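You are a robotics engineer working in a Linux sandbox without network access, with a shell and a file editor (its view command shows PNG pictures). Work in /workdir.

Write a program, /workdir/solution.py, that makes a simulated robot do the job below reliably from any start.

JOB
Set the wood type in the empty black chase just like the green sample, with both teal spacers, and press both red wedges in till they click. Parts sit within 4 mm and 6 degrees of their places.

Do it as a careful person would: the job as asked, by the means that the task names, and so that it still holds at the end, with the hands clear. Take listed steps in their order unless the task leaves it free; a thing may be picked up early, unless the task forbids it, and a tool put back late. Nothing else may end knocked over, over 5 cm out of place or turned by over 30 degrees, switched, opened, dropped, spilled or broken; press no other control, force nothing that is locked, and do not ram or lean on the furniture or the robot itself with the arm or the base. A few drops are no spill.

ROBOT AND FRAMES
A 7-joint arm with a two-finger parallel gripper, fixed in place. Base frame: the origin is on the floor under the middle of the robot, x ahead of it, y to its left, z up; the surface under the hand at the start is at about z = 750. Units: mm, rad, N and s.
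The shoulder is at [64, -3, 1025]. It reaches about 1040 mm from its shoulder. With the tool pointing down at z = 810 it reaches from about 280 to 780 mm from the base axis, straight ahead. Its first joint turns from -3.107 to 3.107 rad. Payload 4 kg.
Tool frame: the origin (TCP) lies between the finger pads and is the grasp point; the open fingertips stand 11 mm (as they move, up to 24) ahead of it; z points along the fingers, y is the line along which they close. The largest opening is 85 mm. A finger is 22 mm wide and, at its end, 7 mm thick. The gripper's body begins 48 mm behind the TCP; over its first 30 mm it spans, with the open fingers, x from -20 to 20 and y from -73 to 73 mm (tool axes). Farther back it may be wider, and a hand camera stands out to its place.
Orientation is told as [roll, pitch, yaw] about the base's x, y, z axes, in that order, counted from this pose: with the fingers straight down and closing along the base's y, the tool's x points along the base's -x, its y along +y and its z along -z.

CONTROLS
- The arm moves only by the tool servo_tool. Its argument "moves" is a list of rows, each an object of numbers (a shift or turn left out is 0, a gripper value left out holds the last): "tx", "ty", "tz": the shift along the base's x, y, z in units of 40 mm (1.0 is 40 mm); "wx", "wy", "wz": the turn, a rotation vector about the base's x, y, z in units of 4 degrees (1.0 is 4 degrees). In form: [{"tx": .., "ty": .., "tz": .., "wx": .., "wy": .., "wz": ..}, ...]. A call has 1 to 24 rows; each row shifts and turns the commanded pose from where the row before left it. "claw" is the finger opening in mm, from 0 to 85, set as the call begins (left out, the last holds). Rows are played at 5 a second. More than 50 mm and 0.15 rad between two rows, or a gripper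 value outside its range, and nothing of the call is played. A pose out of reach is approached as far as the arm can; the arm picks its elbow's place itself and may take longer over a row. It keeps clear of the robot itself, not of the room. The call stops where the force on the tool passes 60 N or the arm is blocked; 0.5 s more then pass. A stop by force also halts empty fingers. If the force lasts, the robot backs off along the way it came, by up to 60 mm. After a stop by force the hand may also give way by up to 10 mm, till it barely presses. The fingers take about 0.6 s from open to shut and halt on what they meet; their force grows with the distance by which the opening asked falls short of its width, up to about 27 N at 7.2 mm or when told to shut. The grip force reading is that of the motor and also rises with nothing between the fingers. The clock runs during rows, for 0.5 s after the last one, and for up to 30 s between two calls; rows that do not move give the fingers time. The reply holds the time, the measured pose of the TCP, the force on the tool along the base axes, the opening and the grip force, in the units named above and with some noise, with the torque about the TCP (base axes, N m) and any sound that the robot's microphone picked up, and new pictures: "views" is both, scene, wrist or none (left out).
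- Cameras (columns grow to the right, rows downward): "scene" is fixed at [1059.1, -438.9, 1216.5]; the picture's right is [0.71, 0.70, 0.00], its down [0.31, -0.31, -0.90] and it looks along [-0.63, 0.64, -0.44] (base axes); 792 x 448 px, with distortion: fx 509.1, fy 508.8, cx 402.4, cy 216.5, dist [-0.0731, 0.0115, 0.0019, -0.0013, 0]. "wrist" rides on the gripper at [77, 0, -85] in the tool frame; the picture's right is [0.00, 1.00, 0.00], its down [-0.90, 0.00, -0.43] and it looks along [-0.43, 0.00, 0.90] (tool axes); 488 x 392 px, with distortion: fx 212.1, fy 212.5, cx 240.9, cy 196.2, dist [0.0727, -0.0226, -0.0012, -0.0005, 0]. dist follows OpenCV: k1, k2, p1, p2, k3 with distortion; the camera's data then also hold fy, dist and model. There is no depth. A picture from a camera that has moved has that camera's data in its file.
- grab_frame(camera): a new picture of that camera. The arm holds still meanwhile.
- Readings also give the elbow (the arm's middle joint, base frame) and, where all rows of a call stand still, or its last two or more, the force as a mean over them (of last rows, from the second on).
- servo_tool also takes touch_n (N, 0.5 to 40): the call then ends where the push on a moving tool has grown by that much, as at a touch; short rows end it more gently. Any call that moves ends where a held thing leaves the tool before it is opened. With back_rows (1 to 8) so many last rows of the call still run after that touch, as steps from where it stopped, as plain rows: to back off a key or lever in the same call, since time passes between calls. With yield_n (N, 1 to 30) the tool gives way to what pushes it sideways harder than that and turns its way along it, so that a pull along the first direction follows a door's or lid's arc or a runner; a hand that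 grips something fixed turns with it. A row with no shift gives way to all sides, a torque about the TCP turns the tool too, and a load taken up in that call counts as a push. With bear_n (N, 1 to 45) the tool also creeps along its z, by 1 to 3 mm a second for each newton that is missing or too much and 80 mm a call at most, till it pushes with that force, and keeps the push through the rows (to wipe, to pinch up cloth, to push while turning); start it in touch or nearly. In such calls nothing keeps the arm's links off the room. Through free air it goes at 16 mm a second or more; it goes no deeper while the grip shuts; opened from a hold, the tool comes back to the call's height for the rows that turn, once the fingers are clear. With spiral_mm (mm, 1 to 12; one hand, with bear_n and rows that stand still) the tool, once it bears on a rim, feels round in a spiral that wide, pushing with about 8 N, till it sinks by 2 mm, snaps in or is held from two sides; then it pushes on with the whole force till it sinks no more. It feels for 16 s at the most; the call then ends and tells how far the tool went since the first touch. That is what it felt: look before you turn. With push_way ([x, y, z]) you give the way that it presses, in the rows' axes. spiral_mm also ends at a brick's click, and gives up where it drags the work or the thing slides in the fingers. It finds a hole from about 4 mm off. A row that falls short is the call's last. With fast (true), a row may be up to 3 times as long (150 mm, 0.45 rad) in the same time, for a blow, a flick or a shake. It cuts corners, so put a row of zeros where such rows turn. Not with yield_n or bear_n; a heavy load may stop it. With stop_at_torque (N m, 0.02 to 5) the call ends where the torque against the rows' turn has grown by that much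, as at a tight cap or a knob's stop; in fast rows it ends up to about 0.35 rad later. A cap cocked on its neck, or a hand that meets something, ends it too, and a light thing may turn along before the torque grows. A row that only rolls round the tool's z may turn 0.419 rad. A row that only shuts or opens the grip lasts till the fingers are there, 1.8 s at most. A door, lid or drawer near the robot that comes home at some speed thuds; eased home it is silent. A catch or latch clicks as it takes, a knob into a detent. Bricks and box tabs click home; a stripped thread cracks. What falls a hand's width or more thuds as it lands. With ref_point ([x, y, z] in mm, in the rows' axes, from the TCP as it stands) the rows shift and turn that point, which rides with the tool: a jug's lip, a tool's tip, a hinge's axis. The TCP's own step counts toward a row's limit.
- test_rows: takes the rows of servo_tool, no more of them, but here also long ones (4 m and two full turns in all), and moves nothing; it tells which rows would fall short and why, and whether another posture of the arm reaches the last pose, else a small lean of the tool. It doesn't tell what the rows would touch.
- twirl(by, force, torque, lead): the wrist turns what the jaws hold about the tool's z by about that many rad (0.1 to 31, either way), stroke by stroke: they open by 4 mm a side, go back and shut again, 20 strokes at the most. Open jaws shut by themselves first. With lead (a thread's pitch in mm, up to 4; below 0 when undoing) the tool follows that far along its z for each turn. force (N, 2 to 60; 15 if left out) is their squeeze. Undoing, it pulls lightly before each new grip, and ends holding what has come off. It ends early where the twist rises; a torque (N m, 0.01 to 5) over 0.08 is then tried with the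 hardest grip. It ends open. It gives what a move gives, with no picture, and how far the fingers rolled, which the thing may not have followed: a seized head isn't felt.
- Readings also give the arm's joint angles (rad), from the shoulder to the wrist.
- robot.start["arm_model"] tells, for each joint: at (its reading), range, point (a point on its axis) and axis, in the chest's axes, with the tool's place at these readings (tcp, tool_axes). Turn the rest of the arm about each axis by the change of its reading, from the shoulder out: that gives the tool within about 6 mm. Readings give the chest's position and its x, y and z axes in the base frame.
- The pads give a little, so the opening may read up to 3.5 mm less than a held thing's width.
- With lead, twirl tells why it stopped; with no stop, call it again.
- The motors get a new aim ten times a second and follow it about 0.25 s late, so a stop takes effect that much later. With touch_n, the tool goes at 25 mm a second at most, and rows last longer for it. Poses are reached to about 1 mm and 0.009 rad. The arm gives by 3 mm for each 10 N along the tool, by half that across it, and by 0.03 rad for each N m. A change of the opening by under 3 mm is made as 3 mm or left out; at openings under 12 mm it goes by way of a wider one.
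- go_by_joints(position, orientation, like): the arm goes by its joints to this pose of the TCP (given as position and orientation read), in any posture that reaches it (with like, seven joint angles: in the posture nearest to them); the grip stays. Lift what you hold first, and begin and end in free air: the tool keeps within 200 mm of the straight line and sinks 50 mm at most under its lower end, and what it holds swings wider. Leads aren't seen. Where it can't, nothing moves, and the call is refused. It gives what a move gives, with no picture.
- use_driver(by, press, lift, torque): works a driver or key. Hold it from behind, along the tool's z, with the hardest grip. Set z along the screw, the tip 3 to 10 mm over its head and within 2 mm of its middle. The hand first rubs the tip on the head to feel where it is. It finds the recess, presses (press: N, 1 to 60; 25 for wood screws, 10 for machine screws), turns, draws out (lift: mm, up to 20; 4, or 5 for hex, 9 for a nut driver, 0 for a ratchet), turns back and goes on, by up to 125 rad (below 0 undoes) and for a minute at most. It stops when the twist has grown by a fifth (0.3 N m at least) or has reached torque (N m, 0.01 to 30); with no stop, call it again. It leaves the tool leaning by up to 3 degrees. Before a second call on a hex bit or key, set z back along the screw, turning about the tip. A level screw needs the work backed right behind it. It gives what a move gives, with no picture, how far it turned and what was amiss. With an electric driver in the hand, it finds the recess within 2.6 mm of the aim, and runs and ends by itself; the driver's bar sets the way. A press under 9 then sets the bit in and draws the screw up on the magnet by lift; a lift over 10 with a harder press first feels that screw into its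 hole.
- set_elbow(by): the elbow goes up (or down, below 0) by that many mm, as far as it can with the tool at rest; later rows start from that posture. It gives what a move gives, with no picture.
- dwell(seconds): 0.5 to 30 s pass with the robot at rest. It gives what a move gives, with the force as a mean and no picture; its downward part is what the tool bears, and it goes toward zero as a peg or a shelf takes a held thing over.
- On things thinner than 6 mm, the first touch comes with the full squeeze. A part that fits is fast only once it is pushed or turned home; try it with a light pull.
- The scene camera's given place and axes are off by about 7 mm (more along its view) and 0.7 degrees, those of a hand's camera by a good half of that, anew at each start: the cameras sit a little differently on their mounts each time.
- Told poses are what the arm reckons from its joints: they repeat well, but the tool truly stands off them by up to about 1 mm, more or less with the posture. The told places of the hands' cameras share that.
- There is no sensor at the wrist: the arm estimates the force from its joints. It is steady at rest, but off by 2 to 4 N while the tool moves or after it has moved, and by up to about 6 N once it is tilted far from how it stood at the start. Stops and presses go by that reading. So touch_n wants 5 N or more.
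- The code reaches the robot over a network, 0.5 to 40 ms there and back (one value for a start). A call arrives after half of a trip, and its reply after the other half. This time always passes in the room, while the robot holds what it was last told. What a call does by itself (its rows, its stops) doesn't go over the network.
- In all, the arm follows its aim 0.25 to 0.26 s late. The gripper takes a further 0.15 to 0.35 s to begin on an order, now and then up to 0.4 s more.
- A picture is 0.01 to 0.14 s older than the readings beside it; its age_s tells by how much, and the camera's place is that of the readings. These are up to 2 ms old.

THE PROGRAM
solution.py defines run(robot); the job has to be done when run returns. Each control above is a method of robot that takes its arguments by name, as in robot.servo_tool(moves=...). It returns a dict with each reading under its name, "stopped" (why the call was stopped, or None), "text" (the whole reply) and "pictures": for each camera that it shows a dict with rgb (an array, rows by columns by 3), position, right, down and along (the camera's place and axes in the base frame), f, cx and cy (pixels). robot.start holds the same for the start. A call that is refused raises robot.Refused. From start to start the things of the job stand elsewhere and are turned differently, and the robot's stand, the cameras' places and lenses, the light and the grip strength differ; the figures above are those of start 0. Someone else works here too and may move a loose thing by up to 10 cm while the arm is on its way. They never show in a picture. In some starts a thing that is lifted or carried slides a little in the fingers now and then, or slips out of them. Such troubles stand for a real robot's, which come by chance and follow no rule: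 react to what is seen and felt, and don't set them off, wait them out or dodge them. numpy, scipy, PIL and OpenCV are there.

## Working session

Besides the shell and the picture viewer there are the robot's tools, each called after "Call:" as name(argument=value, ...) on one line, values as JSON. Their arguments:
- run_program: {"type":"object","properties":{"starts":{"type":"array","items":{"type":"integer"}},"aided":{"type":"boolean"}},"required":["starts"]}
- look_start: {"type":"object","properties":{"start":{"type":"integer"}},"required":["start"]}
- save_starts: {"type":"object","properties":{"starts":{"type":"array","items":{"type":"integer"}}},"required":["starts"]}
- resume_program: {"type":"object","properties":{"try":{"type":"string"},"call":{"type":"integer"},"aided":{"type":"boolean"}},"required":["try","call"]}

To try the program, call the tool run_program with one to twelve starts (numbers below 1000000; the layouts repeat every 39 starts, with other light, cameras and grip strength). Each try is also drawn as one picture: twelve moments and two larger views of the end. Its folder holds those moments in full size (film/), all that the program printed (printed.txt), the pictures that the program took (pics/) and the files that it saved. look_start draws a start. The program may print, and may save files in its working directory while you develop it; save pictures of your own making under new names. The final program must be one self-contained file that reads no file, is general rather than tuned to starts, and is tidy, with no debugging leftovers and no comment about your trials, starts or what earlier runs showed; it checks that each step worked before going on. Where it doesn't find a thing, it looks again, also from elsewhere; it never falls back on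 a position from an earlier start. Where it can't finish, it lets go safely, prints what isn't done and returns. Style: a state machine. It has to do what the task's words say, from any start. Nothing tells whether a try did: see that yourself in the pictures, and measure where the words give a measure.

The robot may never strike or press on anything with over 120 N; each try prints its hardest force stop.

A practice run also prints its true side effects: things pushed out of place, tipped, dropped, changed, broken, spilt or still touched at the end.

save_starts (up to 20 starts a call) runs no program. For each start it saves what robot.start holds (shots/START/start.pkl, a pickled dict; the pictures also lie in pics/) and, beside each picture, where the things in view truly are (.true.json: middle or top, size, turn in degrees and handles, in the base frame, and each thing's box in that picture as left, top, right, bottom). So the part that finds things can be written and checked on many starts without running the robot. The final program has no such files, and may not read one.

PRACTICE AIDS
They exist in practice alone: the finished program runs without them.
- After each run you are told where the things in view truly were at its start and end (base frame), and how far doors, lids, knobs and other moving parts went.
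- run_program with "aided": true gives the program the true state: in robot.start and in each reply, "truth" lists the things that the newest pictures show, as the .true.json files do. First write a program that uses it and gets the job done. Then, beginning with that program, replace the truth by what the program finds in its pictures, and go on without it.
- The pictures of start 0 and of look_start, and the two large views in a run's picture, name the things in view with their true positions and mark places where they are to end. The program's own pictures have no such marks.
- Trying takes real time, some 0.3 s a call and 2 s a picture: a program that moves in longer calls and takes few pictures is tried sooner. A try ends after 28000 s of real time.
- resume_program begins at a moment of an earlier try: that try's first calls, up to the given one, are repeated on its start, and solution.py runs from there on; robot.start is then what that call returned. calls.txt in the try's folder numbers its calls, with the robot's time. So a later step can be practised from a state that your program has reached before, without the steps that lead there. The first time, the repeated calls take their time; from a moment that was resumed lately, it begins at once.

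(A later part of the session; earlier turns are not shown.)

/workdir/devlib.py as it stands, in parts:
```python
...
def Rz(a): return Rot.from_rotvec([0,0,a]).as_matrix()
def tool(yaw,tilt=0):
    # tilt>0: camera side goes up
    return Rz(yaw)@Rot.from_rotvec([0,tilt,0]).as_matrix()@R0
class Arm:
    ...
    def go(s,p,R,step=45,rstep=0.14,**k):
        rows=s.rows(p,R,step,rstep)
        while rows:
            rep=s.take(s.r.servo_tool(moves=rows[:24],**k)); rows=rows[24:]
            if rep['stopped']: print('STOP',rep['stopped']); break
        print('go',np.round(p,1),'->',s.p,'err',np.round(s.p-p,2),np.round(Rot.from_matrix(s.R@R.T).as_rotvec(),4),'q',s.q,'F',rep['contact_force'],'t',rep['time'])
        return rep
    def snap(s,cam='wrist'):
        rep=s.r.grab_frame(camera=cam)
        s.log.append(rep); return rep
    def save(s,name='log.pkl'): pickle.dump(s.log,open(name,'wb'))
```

View /workdir/tmp/a.png

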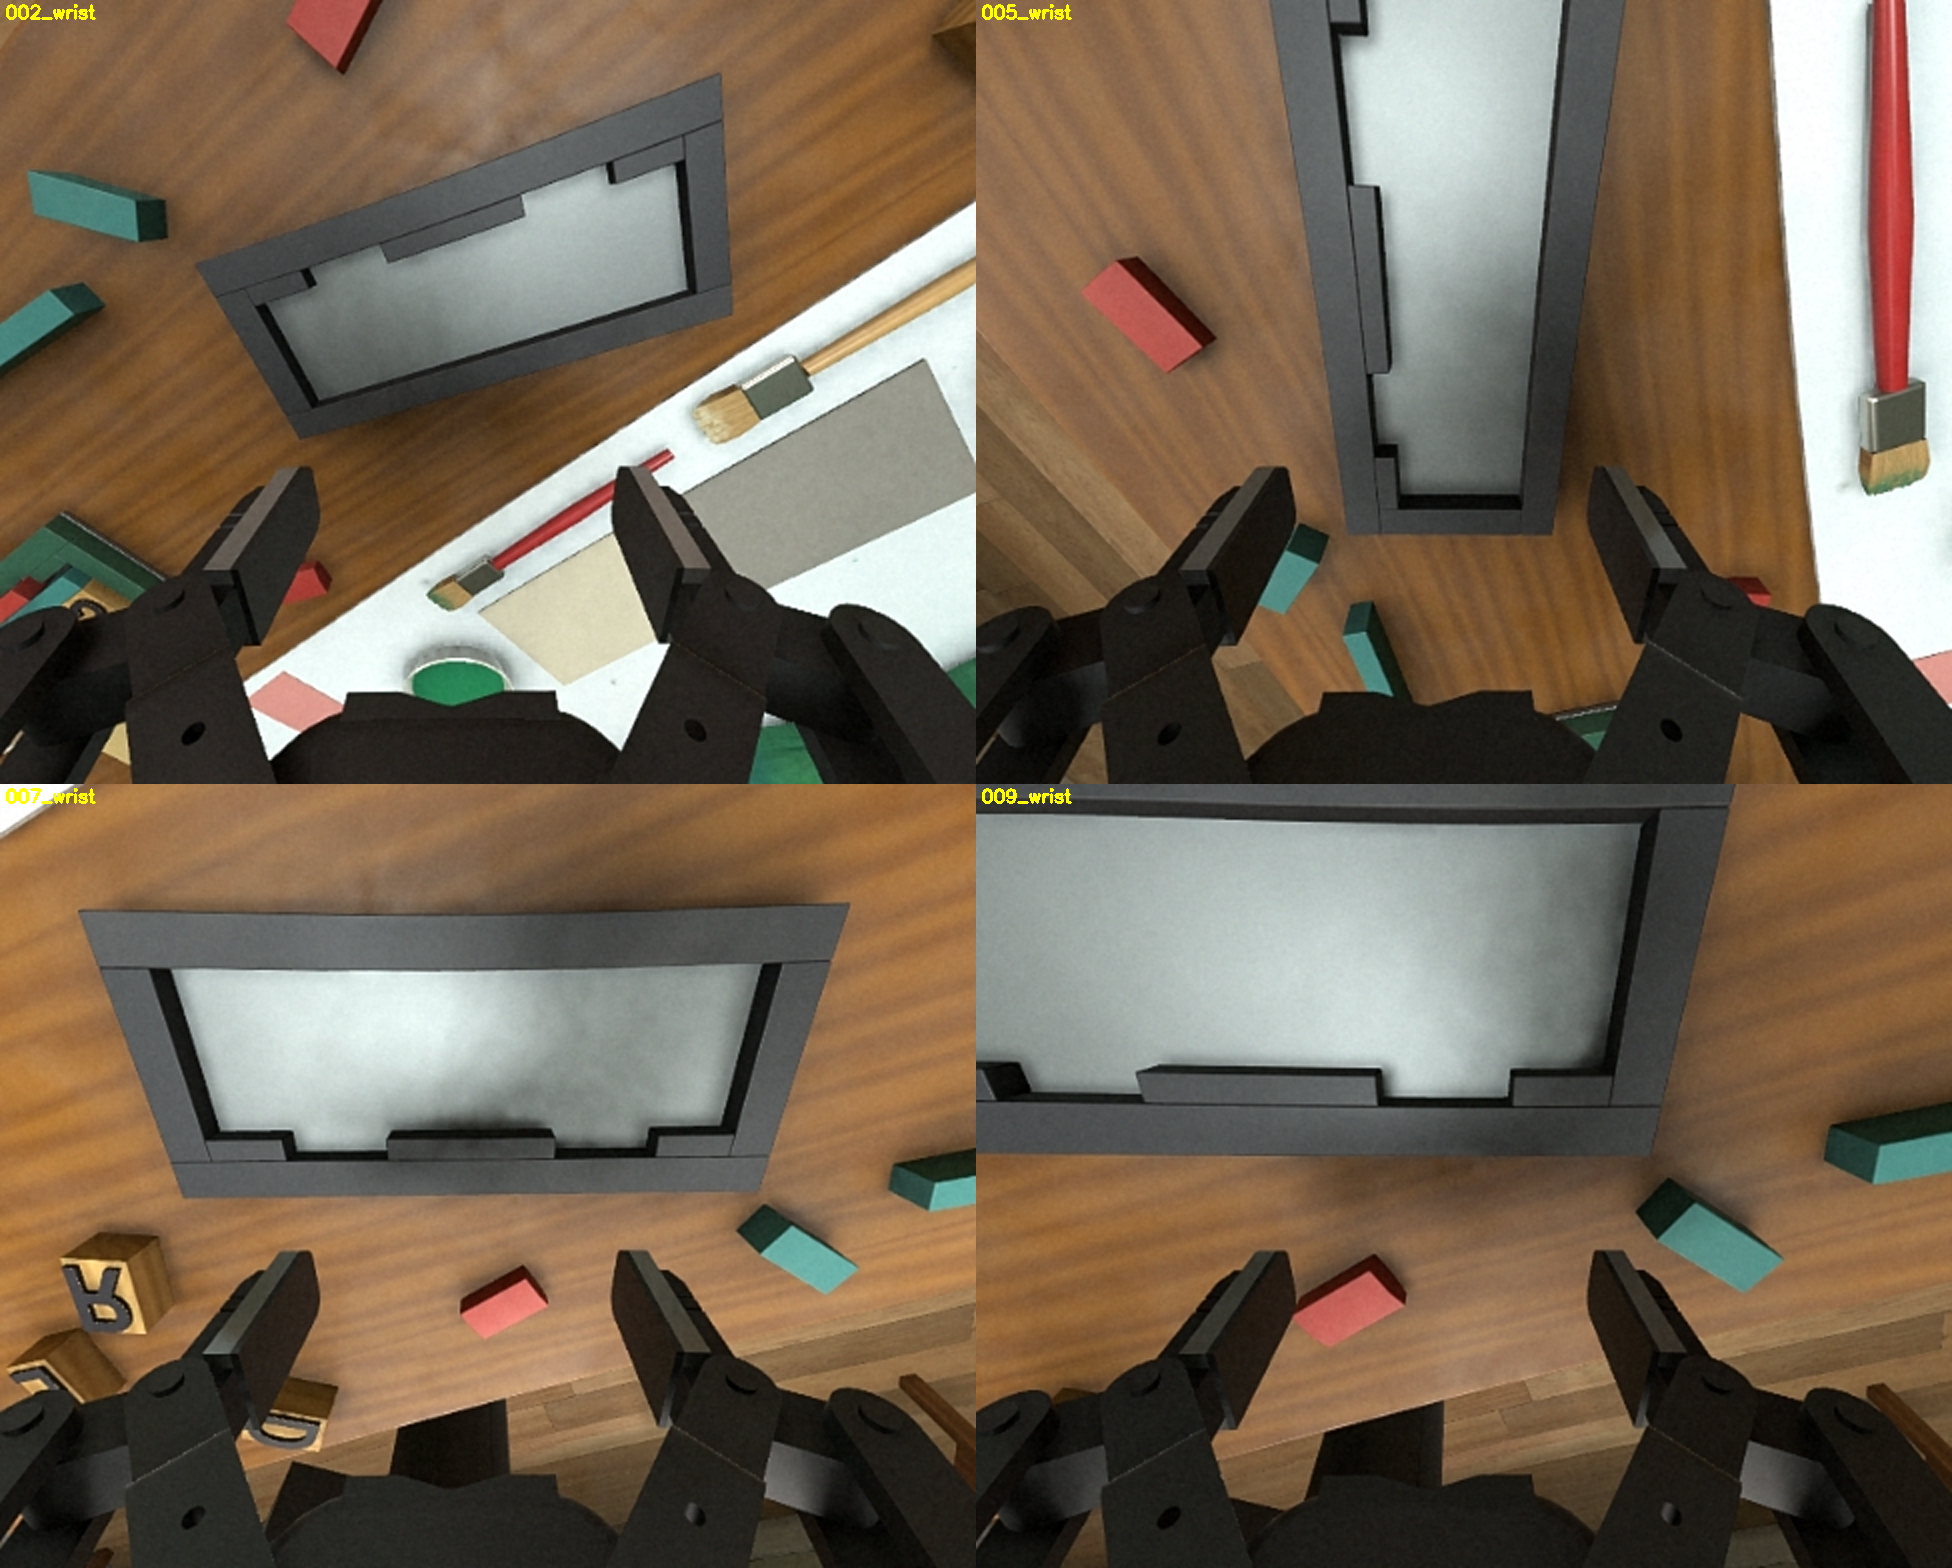

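View /workdir/tmp/b.png

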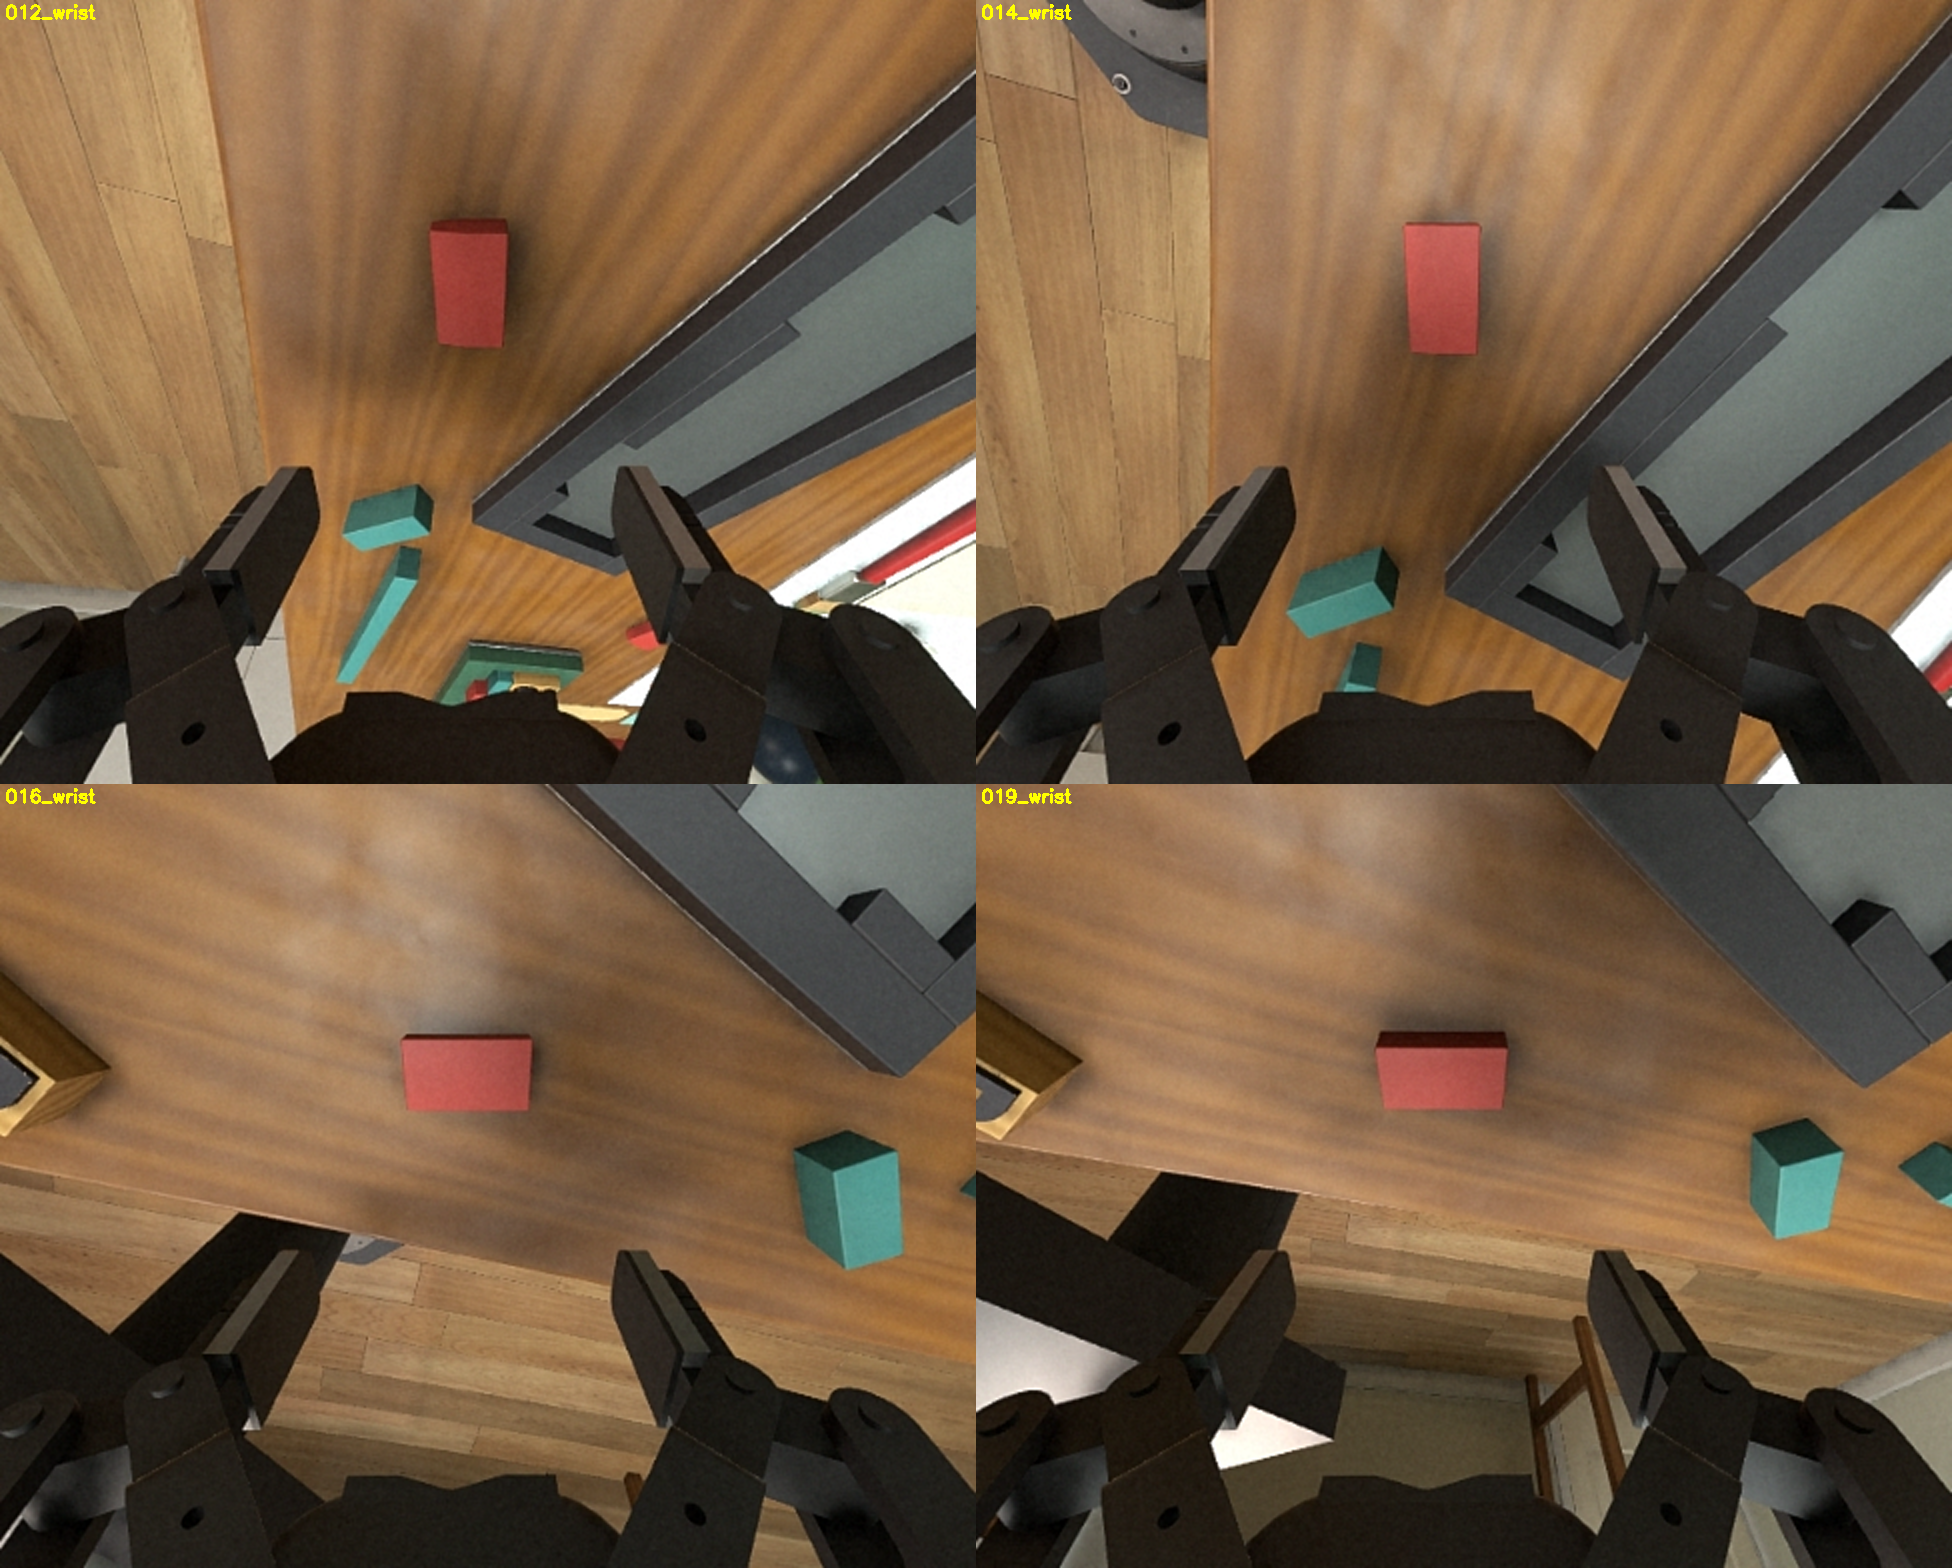

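View /workdir/tmp/c.png

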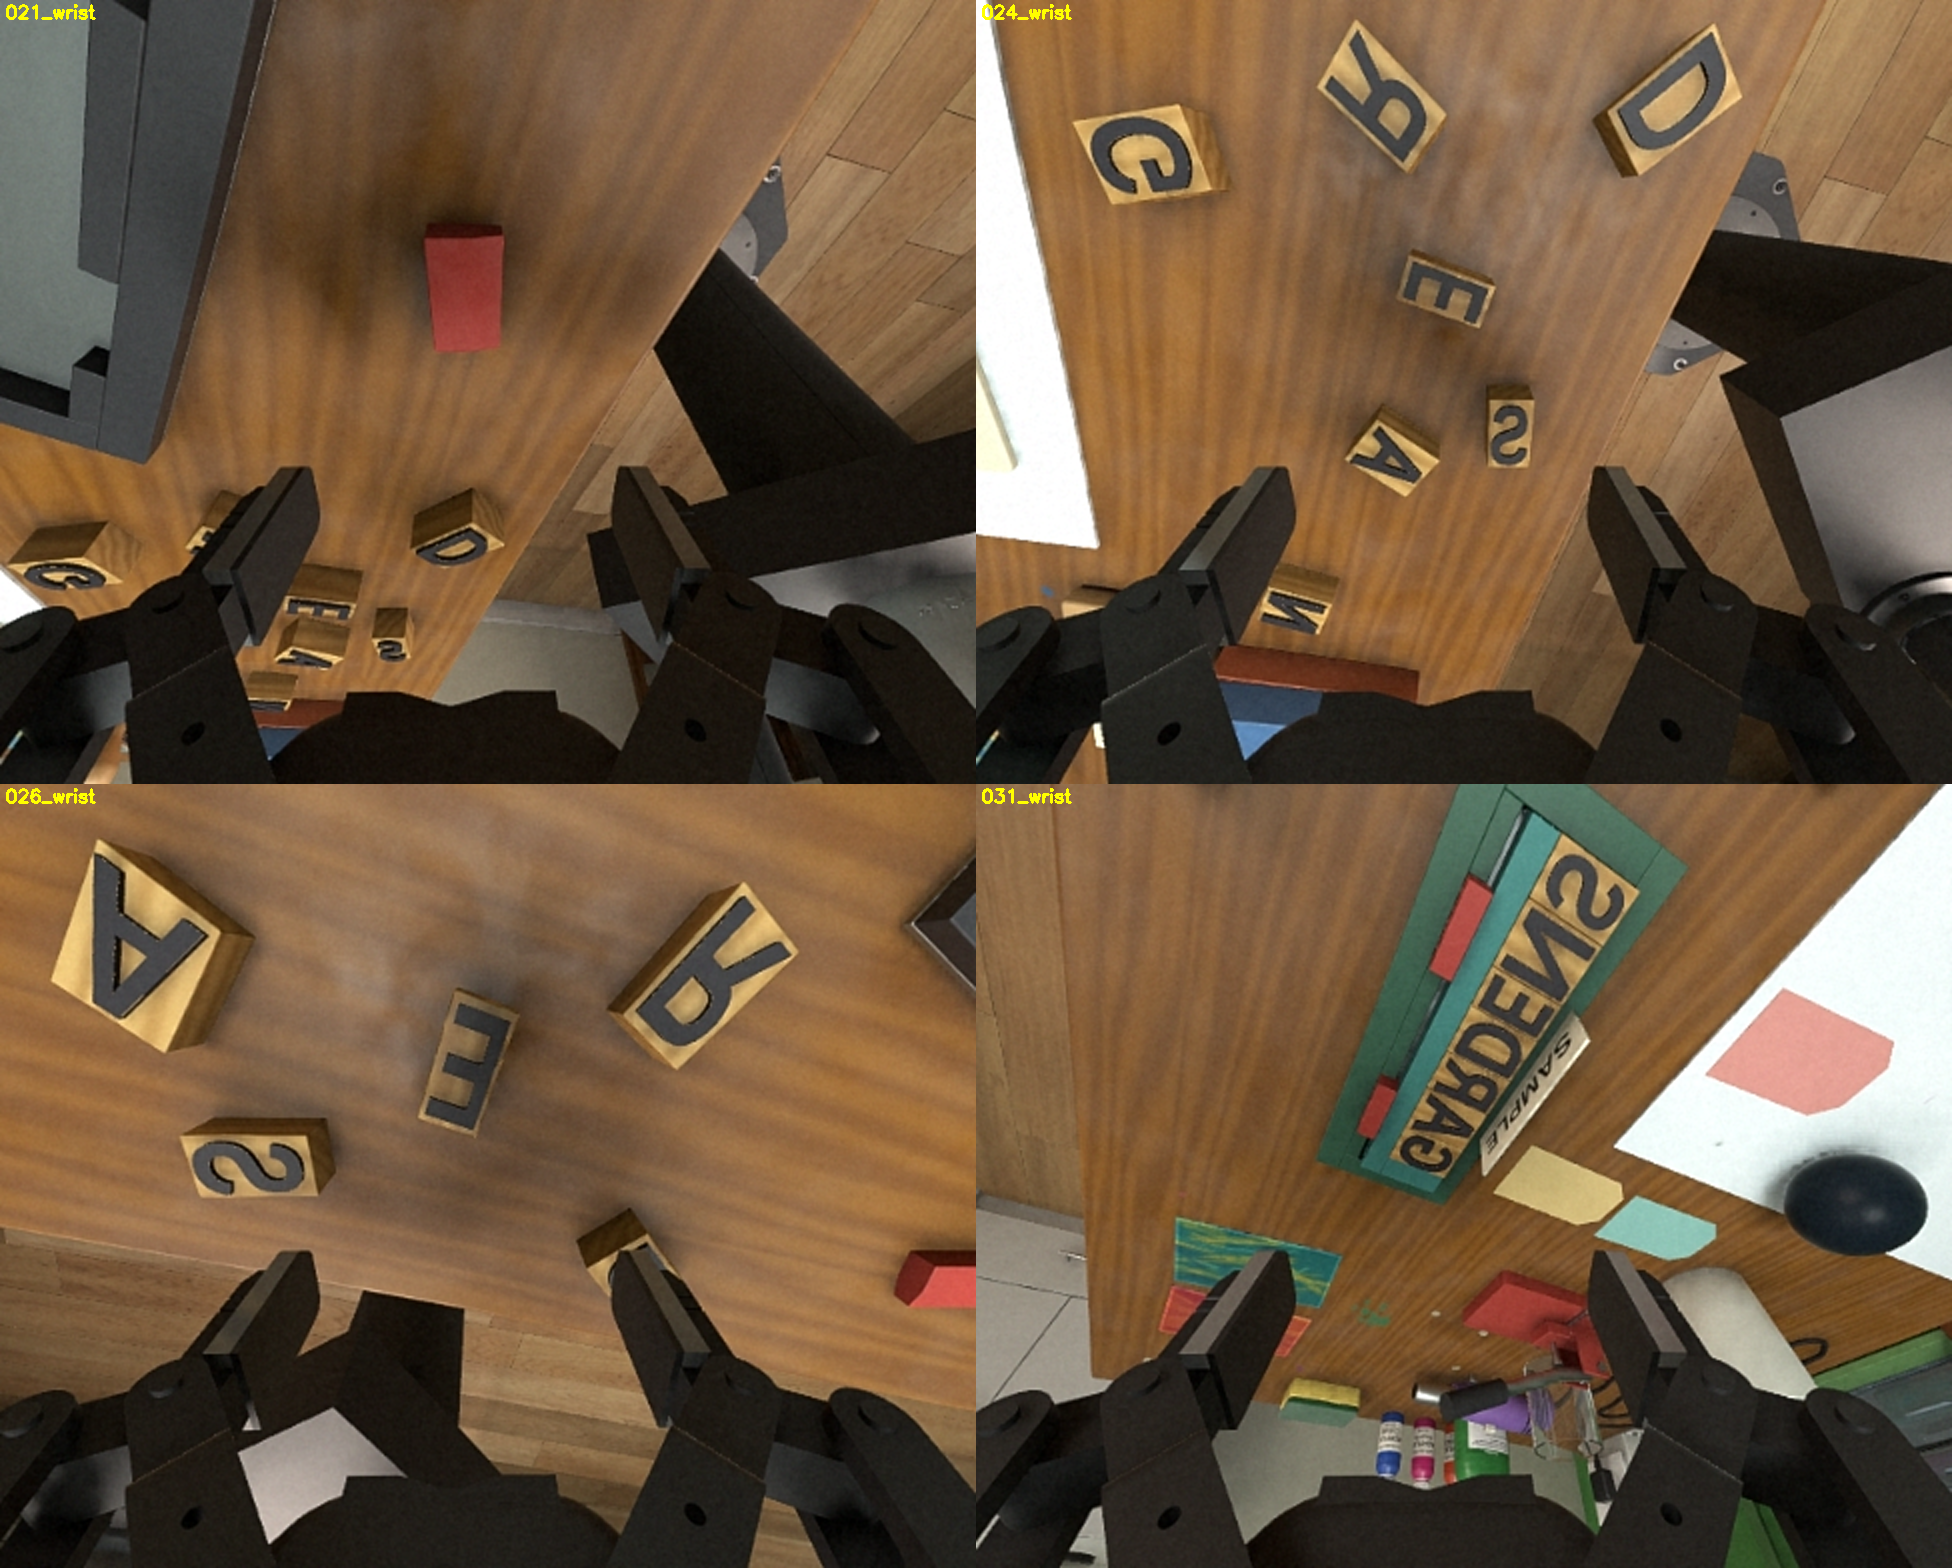

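View /workdir/runs/004_start0/film.png

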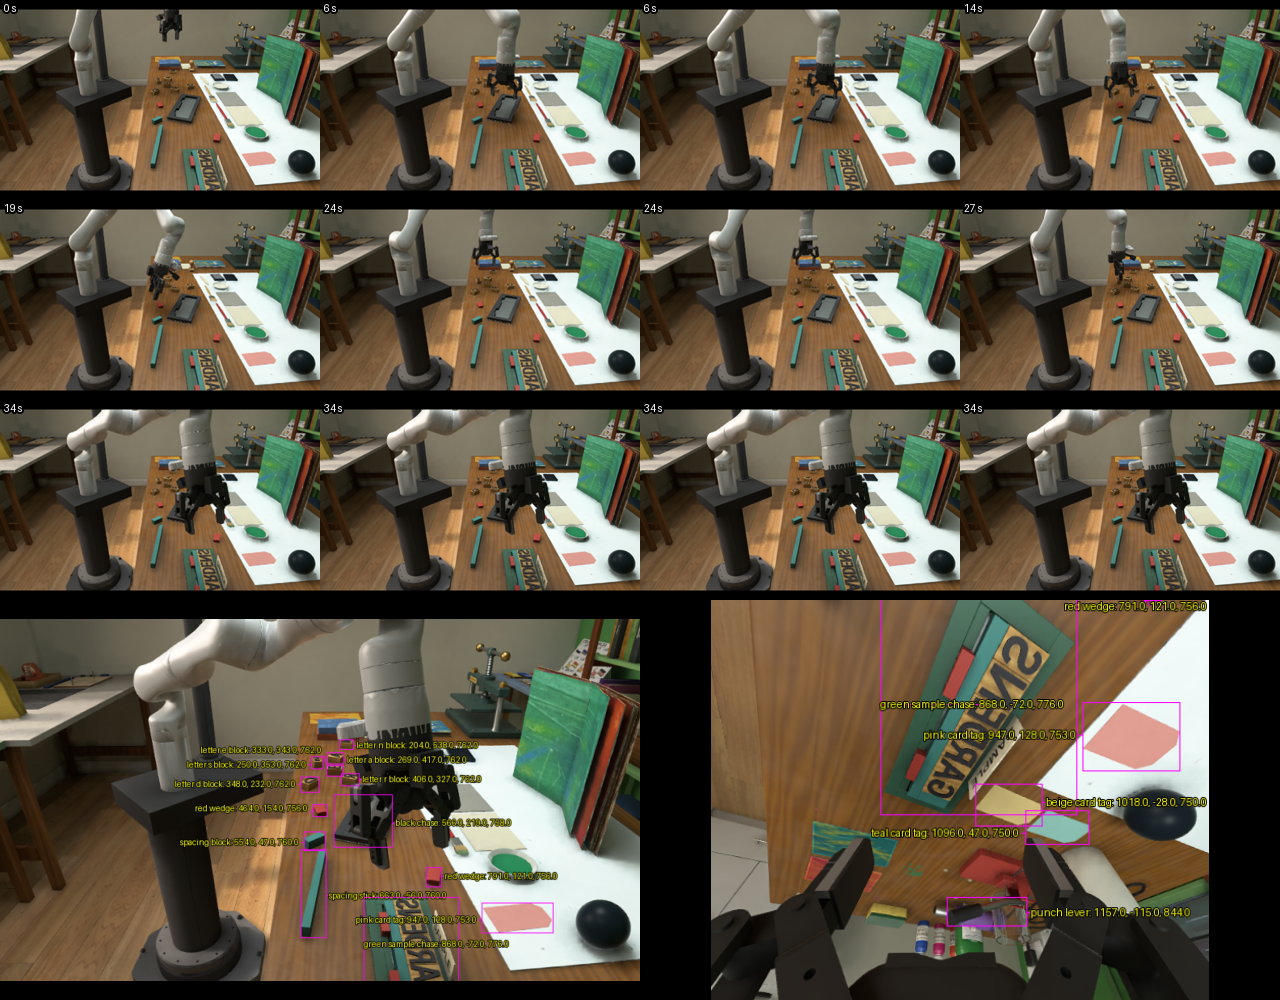

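```bash
cd /workdir; cat > tmp/rect.py <<'E'
import numpy as np, cv2, pickle,sys
sys.path.insert(0,'/workdir')
from devlib import *
def proj(pic,P):
    R=np.array([pic['right'],pic['down'],pic['along']])
    c=(P-pic['position'])@R.T
    x=c[...,0]/c[...,2]; y=c[...,1]/c[...,2]
    k1,k2,p1,p2,k3=pic['dist']; r=x*x+y*y
    g=1+k1*r+k2*r*r+k3*r**3
    return np.stack([pic['f']*(x*g+2*p1*x*y+p2*(r+2*x*x))+pic['cx'],pic['fy']*(y*g+p1*(r+2*y*y)+2*p2*x*y)+pic['cy']],-1)
def top(pic,c,yaw,z,w,h,s):
    u=(np.arange(int(w*s))+.5)/s-w/2; v=h/2-(np.arange(int(h*s))+.5)/s
    U,V=np.meshgrid(u,v)
    P=np.stack([U,V,0*U],-1)@Rz(yaw).T+[c[0],c[1],z]
    m=proj(pic,P).astype(np.float32)
    return cv2.remap(pic['rgb'][...,::-1].copy(),m[...,0],m[...,1],cv2.INTER_CUBIC)
if __name__=='__main__':
    L=pickle.load(open('runs/004_start0/log.pkl','rb'))
    P=[list(l['pictures'].values())[0] for l in L]
    ims=[top(P[i],[566,219],np.radians(-65),767,270,130,6) for i in (0,2)]+[top(P[12],[868,-72],np.radians(-45),773,270,130,6)]
    cv2.imwrite('tmp/a.png',np.vstack(ims))
E
python3 tmp/rect.py; for s in 0 1 2 3 4; do cat shots/$s/pics/000_wrist.json; echo; done
```

```text
{"position": [272.5, 350.6, 1109.2], "right": [-0.0005, 1.0, 0.0032], "down": [0.903, -0.0008, 0.4297], "along": [0.4297, 0.0031, -0.9029], "f": 212.1, "cx": 240.9, "cy": 196.2, "fy": 212.5, "dist": [0.0727, -0.0226, -0.0012, -0.0005, 0], "model": "radial", "age_s": 0.024}
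{"position": [123.6, 413.4, 1089.4], "right": [-0.0016, 1.0, 0.0001], "down": [0.902, 0.0013, 0.4319], "along": [0.4319, 0.0008, -0.902], "f": 212.1, "cx": 240.9, "cy": 196.2, "fy": 212.5, "dist": [0.0727, -0.0226, -0.0012, -0.0005, 0], "model": "radial", "age_s": 0.026}
{"position": [201.1, 378.7, 1124.3], "right": [-0.0008, 1.0, -0.0005], "down": [0.9028, 0.001, 0.43], "along": [0.43, -0.0002, -0.9028], "f": 212.1, "cx": 240.9, "cy": 196.2, "fy": 212.5, "dist": [0.0727, -0.0226, -0.0012, -0.0005, 0], "model": "radial", "age_s": 0.021}
{"position": [425.4, 35.1, 1083.4], "right": [-0.0028, 1.0, -0.001], "down": [0.9018, 0.003, 0.4322], "along": [0.4322, 0.0003, -0.9018], "f": 212.1, "cx": 240.9, "cy": 196.2, "fy": 212.5, "dist": [0.0727, -0.0226, -0.0012, -0.0005, 0], "model": "radial", "age_s": 0.104}
{"position": [375.7, 62.0, 1137.3], "right": [-0.0005, 1.0, -0.0015], "down": [0.9027, 0.0012, 0.4302], "along": [0.4302, -0.0011, -0.9027], "f": 212.1, "cx": 240.9, "cy": 196.2, "fy": 212.5, "dist": [0.0727, -0.0226, -0.0012, -0.0005, 0], "model": "radial", "age_s": 0.029}
```

View /workdir/tmp/a.png

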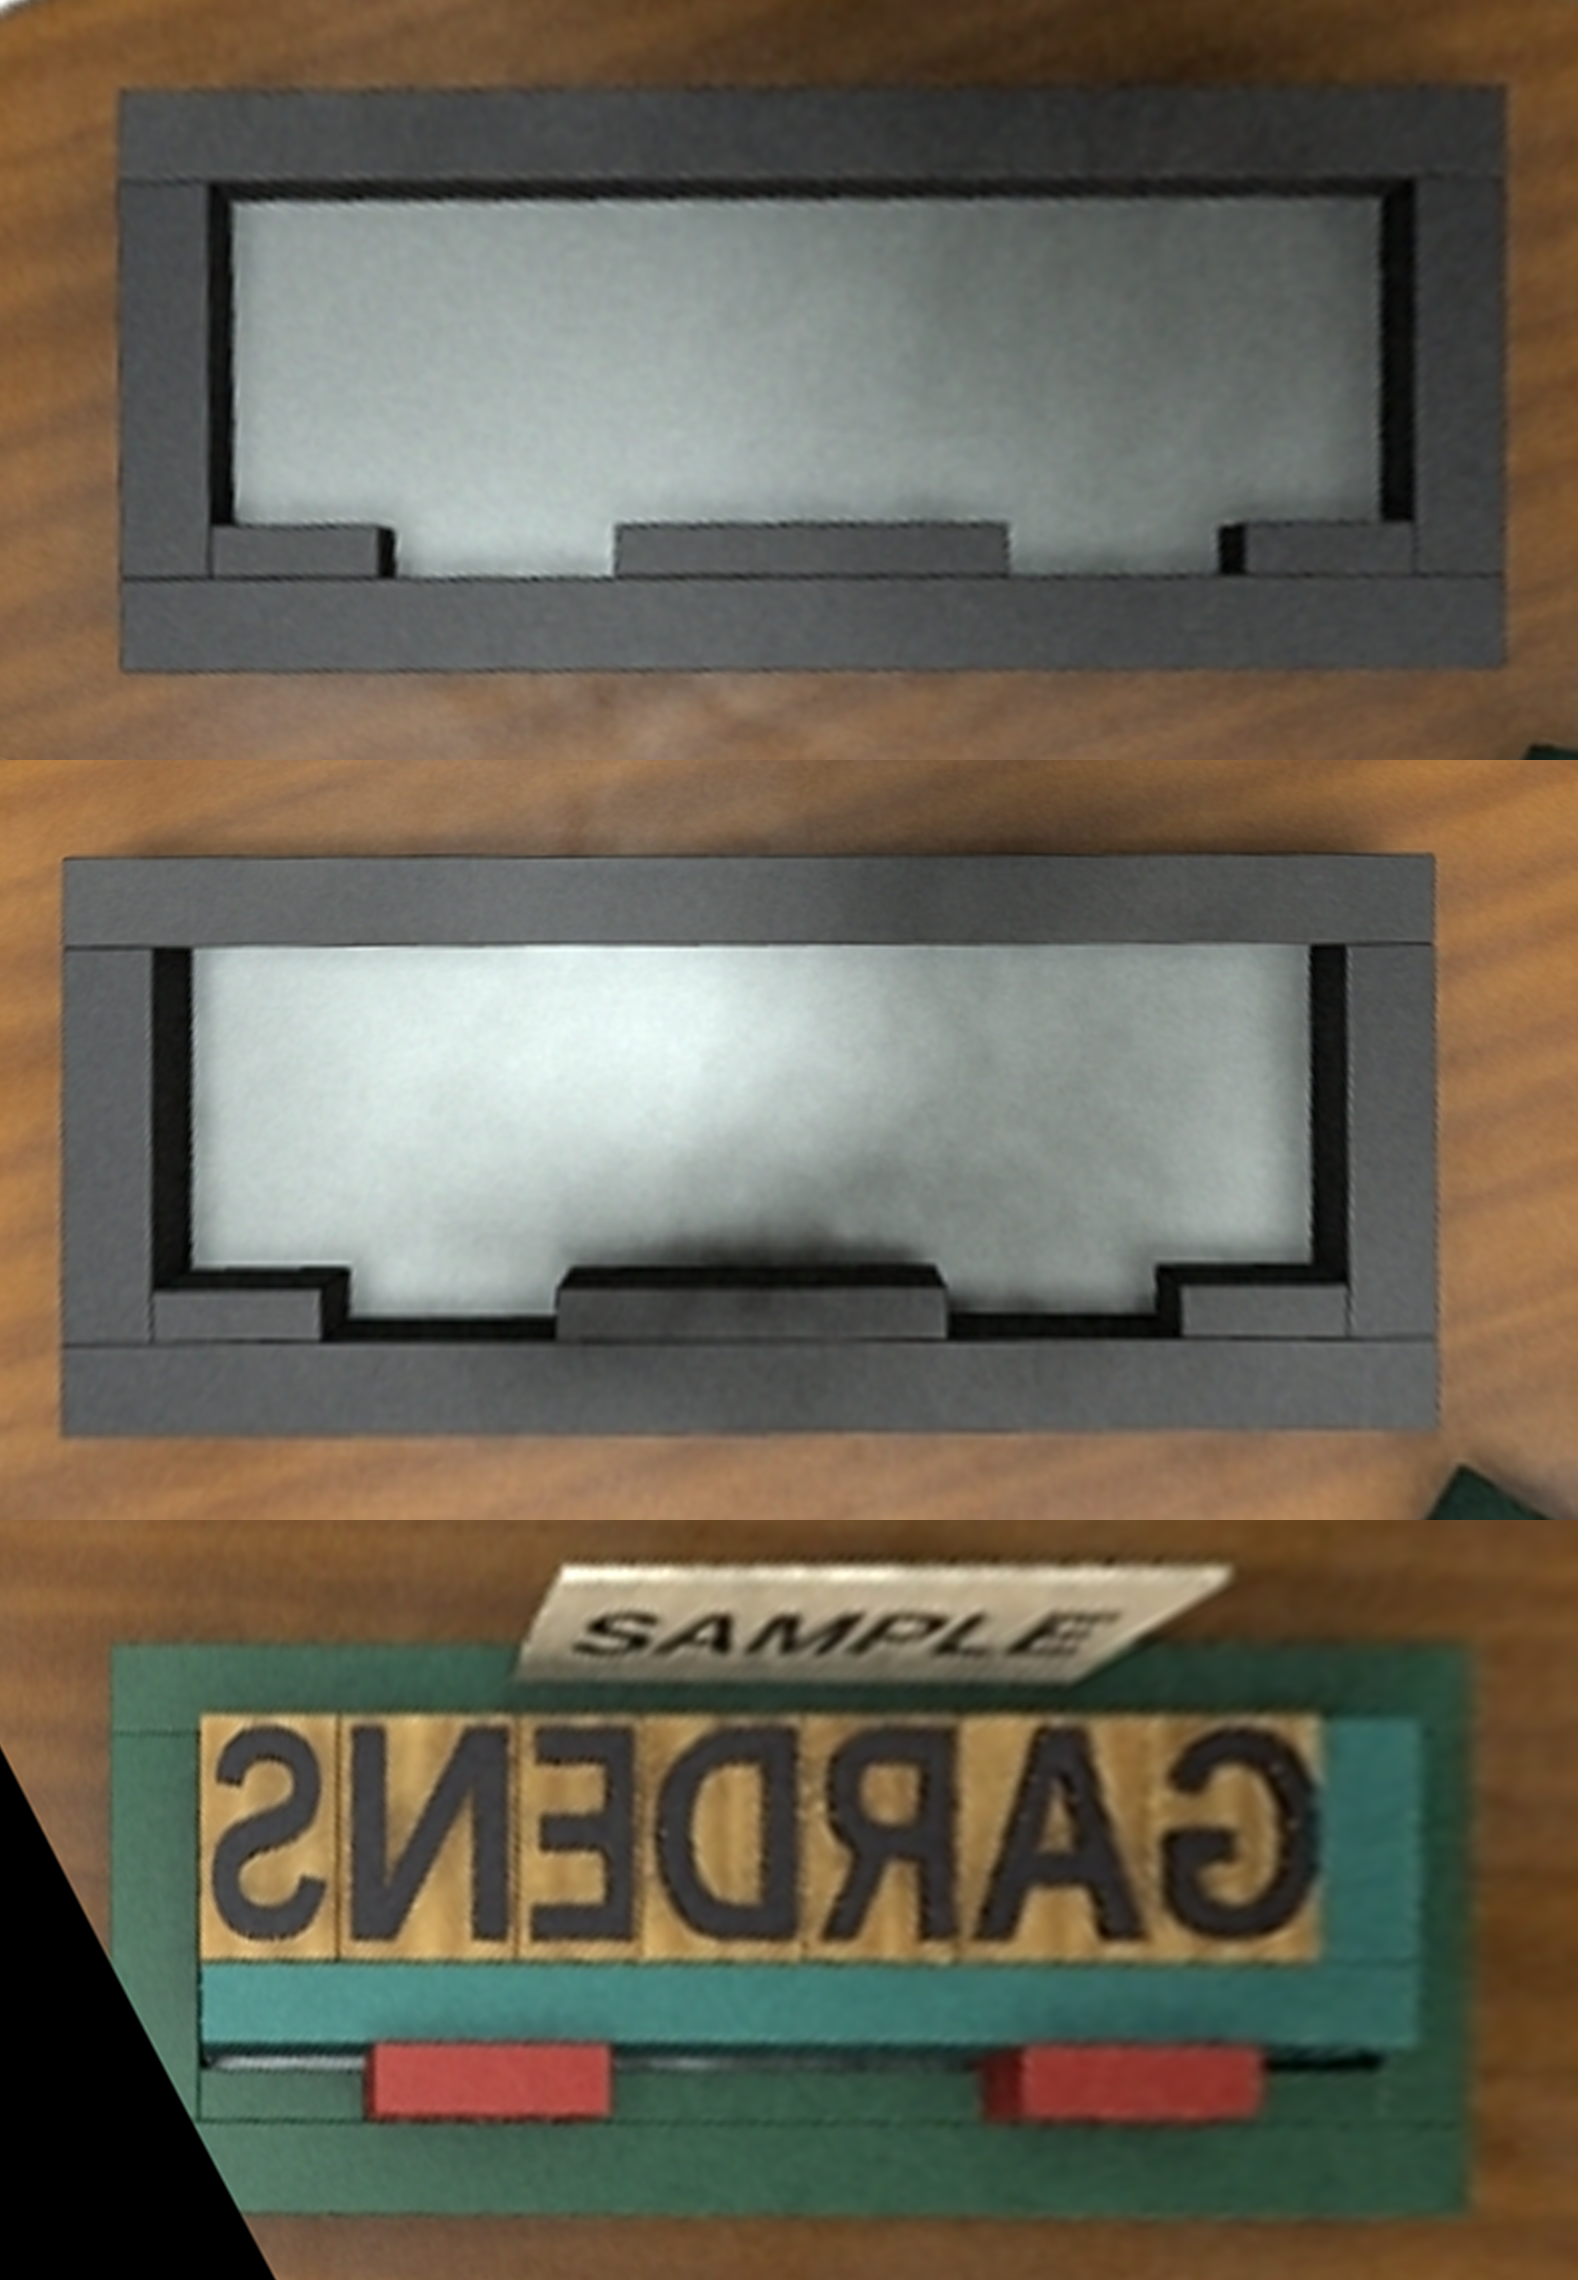

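```bash
cd /workdir; cat > solution.py <<'E'
import sys,os
sys.path.insert(0,'/workdir')
from devlib import *
def run(robot):
    a=Arm(robot)
    def view(t,yaw,dist,tilt=0,off=-0.25):
        R=tool(yaw,tilt)
        cam=np.array([77,0,-85.]); ax=np.array([-0.43,0,0.903]); dn=np.array([-0.903,0,-0.43])
        d=ax+off*dn; d/=np.linalg.norm(d)
        p=np.array(t)-R@(cam+d*dist)
        rep=a.go(p,R); r=a.snap(); return r
    w=np.array([464,154,756.]); wy=np.radians(149-180)
    view(w,wy,200,0)
    view(w,wy,150,-0.55,0.25)
    view(w,wy,200,0)
    view(w,wy-np.pi/2,170,0)
    view(w,wy-np.pi/2,150,-0.55,0.25)
    view(w,wy-np.pi/2,170,0)
    view(w,wy-np.pi,170,0)
    view(w,wy-np.pi,170,-0.55,0.25)
    view(w,wy-np.pi,250,0)
    n=np.array([204,538,765.]); ny=np.radians(126-90)
    view(n,ny,250,0)
    view(n,ny,170,-0.35,0.25)
    view(n,ny,250,0)
    view(n,ny-np.pi/2,250,0)
    view(n,ny-np.pi,250,0)
    view(n,ny-np.pi,200,-0.2,0.3)
    a.save()
E
```

```text
(no output)
```

Call:
run_program(starts=[0], aided=true)

```text
start 0: the program ran to its end; ended at 29 s after 30 calls; force stops 0; side effects: none; picture: runs/005_start0/film.png
truly, at the start (base frame, mm): black chase middle [566.0, 219.0, 758.0], turned -65.0 degrees; letter d block middle [348.0, 232.0, 762.0], turned 7.0 degrees; letter g block middle [437.0, 419.0, 762.0], turned -22.0 degrees; letter s block middle [250.0, 353.0, 762.0], turned -121.0 degrees; letter a block middle [269.0, 417.0, 762.0], turned 111.0 degrees; letter n block middle [204.0, 538.0, 762.0], turned 126.0 degrees; letter e block middle [333.0, 343.0, 762.0], turned -50.0 degrees; letter r block middle [406.0, 327.0, 762.0], turned 109.0 degrees; spacing block middle [554.0, 47.0, 760.0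], turned 173.0 degrees; spacing stick middle [663.0, -56.0, 760.0], turned -52.0 degrees; red wedge middle [464.0, 154.0, 756.0], turned 149.0 degrees; red wedge middle [791.0, 121.0, 756.0], turned 115.0 degrees; wooden paste brush middle [558.0, 431.0, 758.0], turned -43.0 degrees; bone folder middle [431.0, 573.0, 756.0], turned -37.0 degrees; paste dish middle [558.0, 545.0, 762.0], turned -45.0 degrees; rubber stamp middle [254.0, 672.0, 789.0], turned -45.0 degrees
truly, at the end (base frame, mm): black chase middle [566.0, 219.0, 758.0], turned -65.0 degrees; letter d block middle [348.0, 232.0, 762.0], turned 7.0 degrees; letter g block middle [437.0, 419.0, 762.0], turned -22.0 degrees; letter s block middle [250.0, 353.0, 762.0], turned -121.0 degrees; letter a block middle [269.0, 417.0, 762.0], turned 111.0 degrees; letter n block middle [204.0, 538.0, 762.0], turned 126.0 degrees; letter e block middle [333.0, 343.0, 762.0], turned -50.0 degrees; letter r block middle [406.0, 327.0, 762.0], turned 109.0 degrees; spacing block middle [554.0, 47.0, 760.0], turned 173.0 degrees; spacing stick middle [663.0, -56.0, 760.0], turned -52.0 degrees; red wedge middle [464.0, 154.0, 756.0], turned 149.0 degrees; red wedge middle [791.0, 121.0, 756.0], turned 115.0 degrees; rubber stamp middle [254.0, 672.0, 789.0], turned -45.0 degrees; blue glued book block middle [101.0, 610.0, 786.0], turned 48.0 degrees; rust glued book block middle [99.0, 608.0, 762.0], turned 45.0 degrees; index card middle [166.0, 732.0, 750.0], turned -45.0 degrees
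8  0.171  1.749 -0.117  0.852  2.41 ] F [0.2, 1.4, -0.2] t 2.7
go [436.8 170.4 772.6] -> [437.2 169.6 772.8] err [ 0.43 -0.76  0.21] [ 0.001   0.0017 -0.0019] q [1.332 0.834 0.742 2.213 0.087 0.119 1.698] F [-0.6, -0.5, 1.3] t 5.0
go [496.  134.8 867. ] -> [495.  135.9 867.4] err [-1.04  1.15  0.36] [-0.0017  0.001   0.0031] q [ 0.396  0.548  0.141  1.745 -0.096  0.855  2.391] F [0.5, 0.8, 0.7] t 6.5
go [441.7 116.9 837.6] -> [442.5 116.  836.7] err [ 0.81 -0.87 -0.93] [0.001  0.0017 0.0028] q [ 0.67   0.545  0.534  1.977 -0.41   0.726  1.145] F [-0.3, 0.2, 0.6] t 9.4
go [480.4 181.2 772.6] -> [481.1 180.7 772.8] err [ 0.74 -0.53  0.21] [-0.0013 -0.0022 -0.0016] q [ 0.867  1.093  0.625  1.279 -0.243  1.361  0.726] F [-0.1, 1.3, 0.6] t 10.8
go [441.7 116.9 837.6] -> [440.6 117.7 837.2] err [-1.09  0.83 -0.43] [ 0.     -0.0058  0.0028] q [ 0.688  0.539  0.545  1.988 -0.415  0.719  1.145] F [-1.5, 0.4, -0.1] t 12.2
go [426.9 176.3 837.6] -> [428.  175.9 837.4] err [ 1.13 -0.41 -0.23] [ 0.0007 -0.0027 -0.0035] q [ 1.089  0.684  0.97   1.963 -0.737  0.892 -0.272] F [-1.7, 0.2, 0.1] t 15.1
go [507.4 127.9 779.1] -> [506.6 129.4 781.6] err [-0.84  1.5   2.51] [0.0102 0.0056 0.0088] q [ 0.414  1.086  0.691  1.314 -0.805  1.555 -0.101] F [-3.3, 2.0, 6.0] t 16.6
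go [440.5 168.1 916. ] -> [441.3 166.7 913.8] err [ 0.85 -1.45 -2.24] [ 0.0022 -0.006  -0.0135] q [ 1.122  0.567  1.065  1.845 -0.569  1.066 -0.389] F [-1.2, 1.0, 1.6] t 18.1
go [226.2 554.1 925. ] -> [226.1 554.4 925.1] err [-0.12  0.25  0.06] [0.0032 0.0024 0.0037] q [ 1.82   1.285  1.826  1.204 -1.388  1.906 -3.06 ] F [-1.3, 0.4, 1.6] t 22.4
go [167.5 511.5 797.7] -> [168.1 510.9 798.4] err [ 0.57 -0.6   0.7 ] [0.0025 0.003  0.0011] q [ 2.271  1.56   1.817  1.871 -1.571  1.464 -2.908] F [0.2, 0.6, 0.1] t 23.9
go [226.2 554.1 925. ] -> [226.5 554.6 925.1] err [0.28 0.45 0.06] [-0.0011 -0.007  -0.0003] q [ 1.808  1.34   1.927  1.199 -1.468  1.976 -3.061] F [-1.9, 0.6, 0.3] t 25.6
go [220.1 515.8 925. ] -> [225.8 553.3 925.2] err [ 5.65 37.52  0.16] [-0.006  -0.0024  1.5625] q [ 1.792  1.388  2.016  1.204 -1.546  2.044 -3.063] F [-2.2, 1.3, 0.4] t 26.4
go [181.8 521.9 925. ] -> [226.4 551.7 925.3] err [44.62 29.85  0.26] [-1.0000e-02  5.0000e-04  3.1312e+00] q [ 1.794  1.388  2.016  1.211 -1.543  2.044 -3.056] F [-2.3, 0.8, 0.9] t 27.3
go [259.6 578.4 815.6] -> [226.1 551.1 924.3] err [-33.46 -27.26 108.69] [0.2516 0.1738 3.1097] q [ 1.796  1.388  2.012  1.223 -1.545  2.042 -3.058] F [-1.6, 0.3, 0.9] t 28.8
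```

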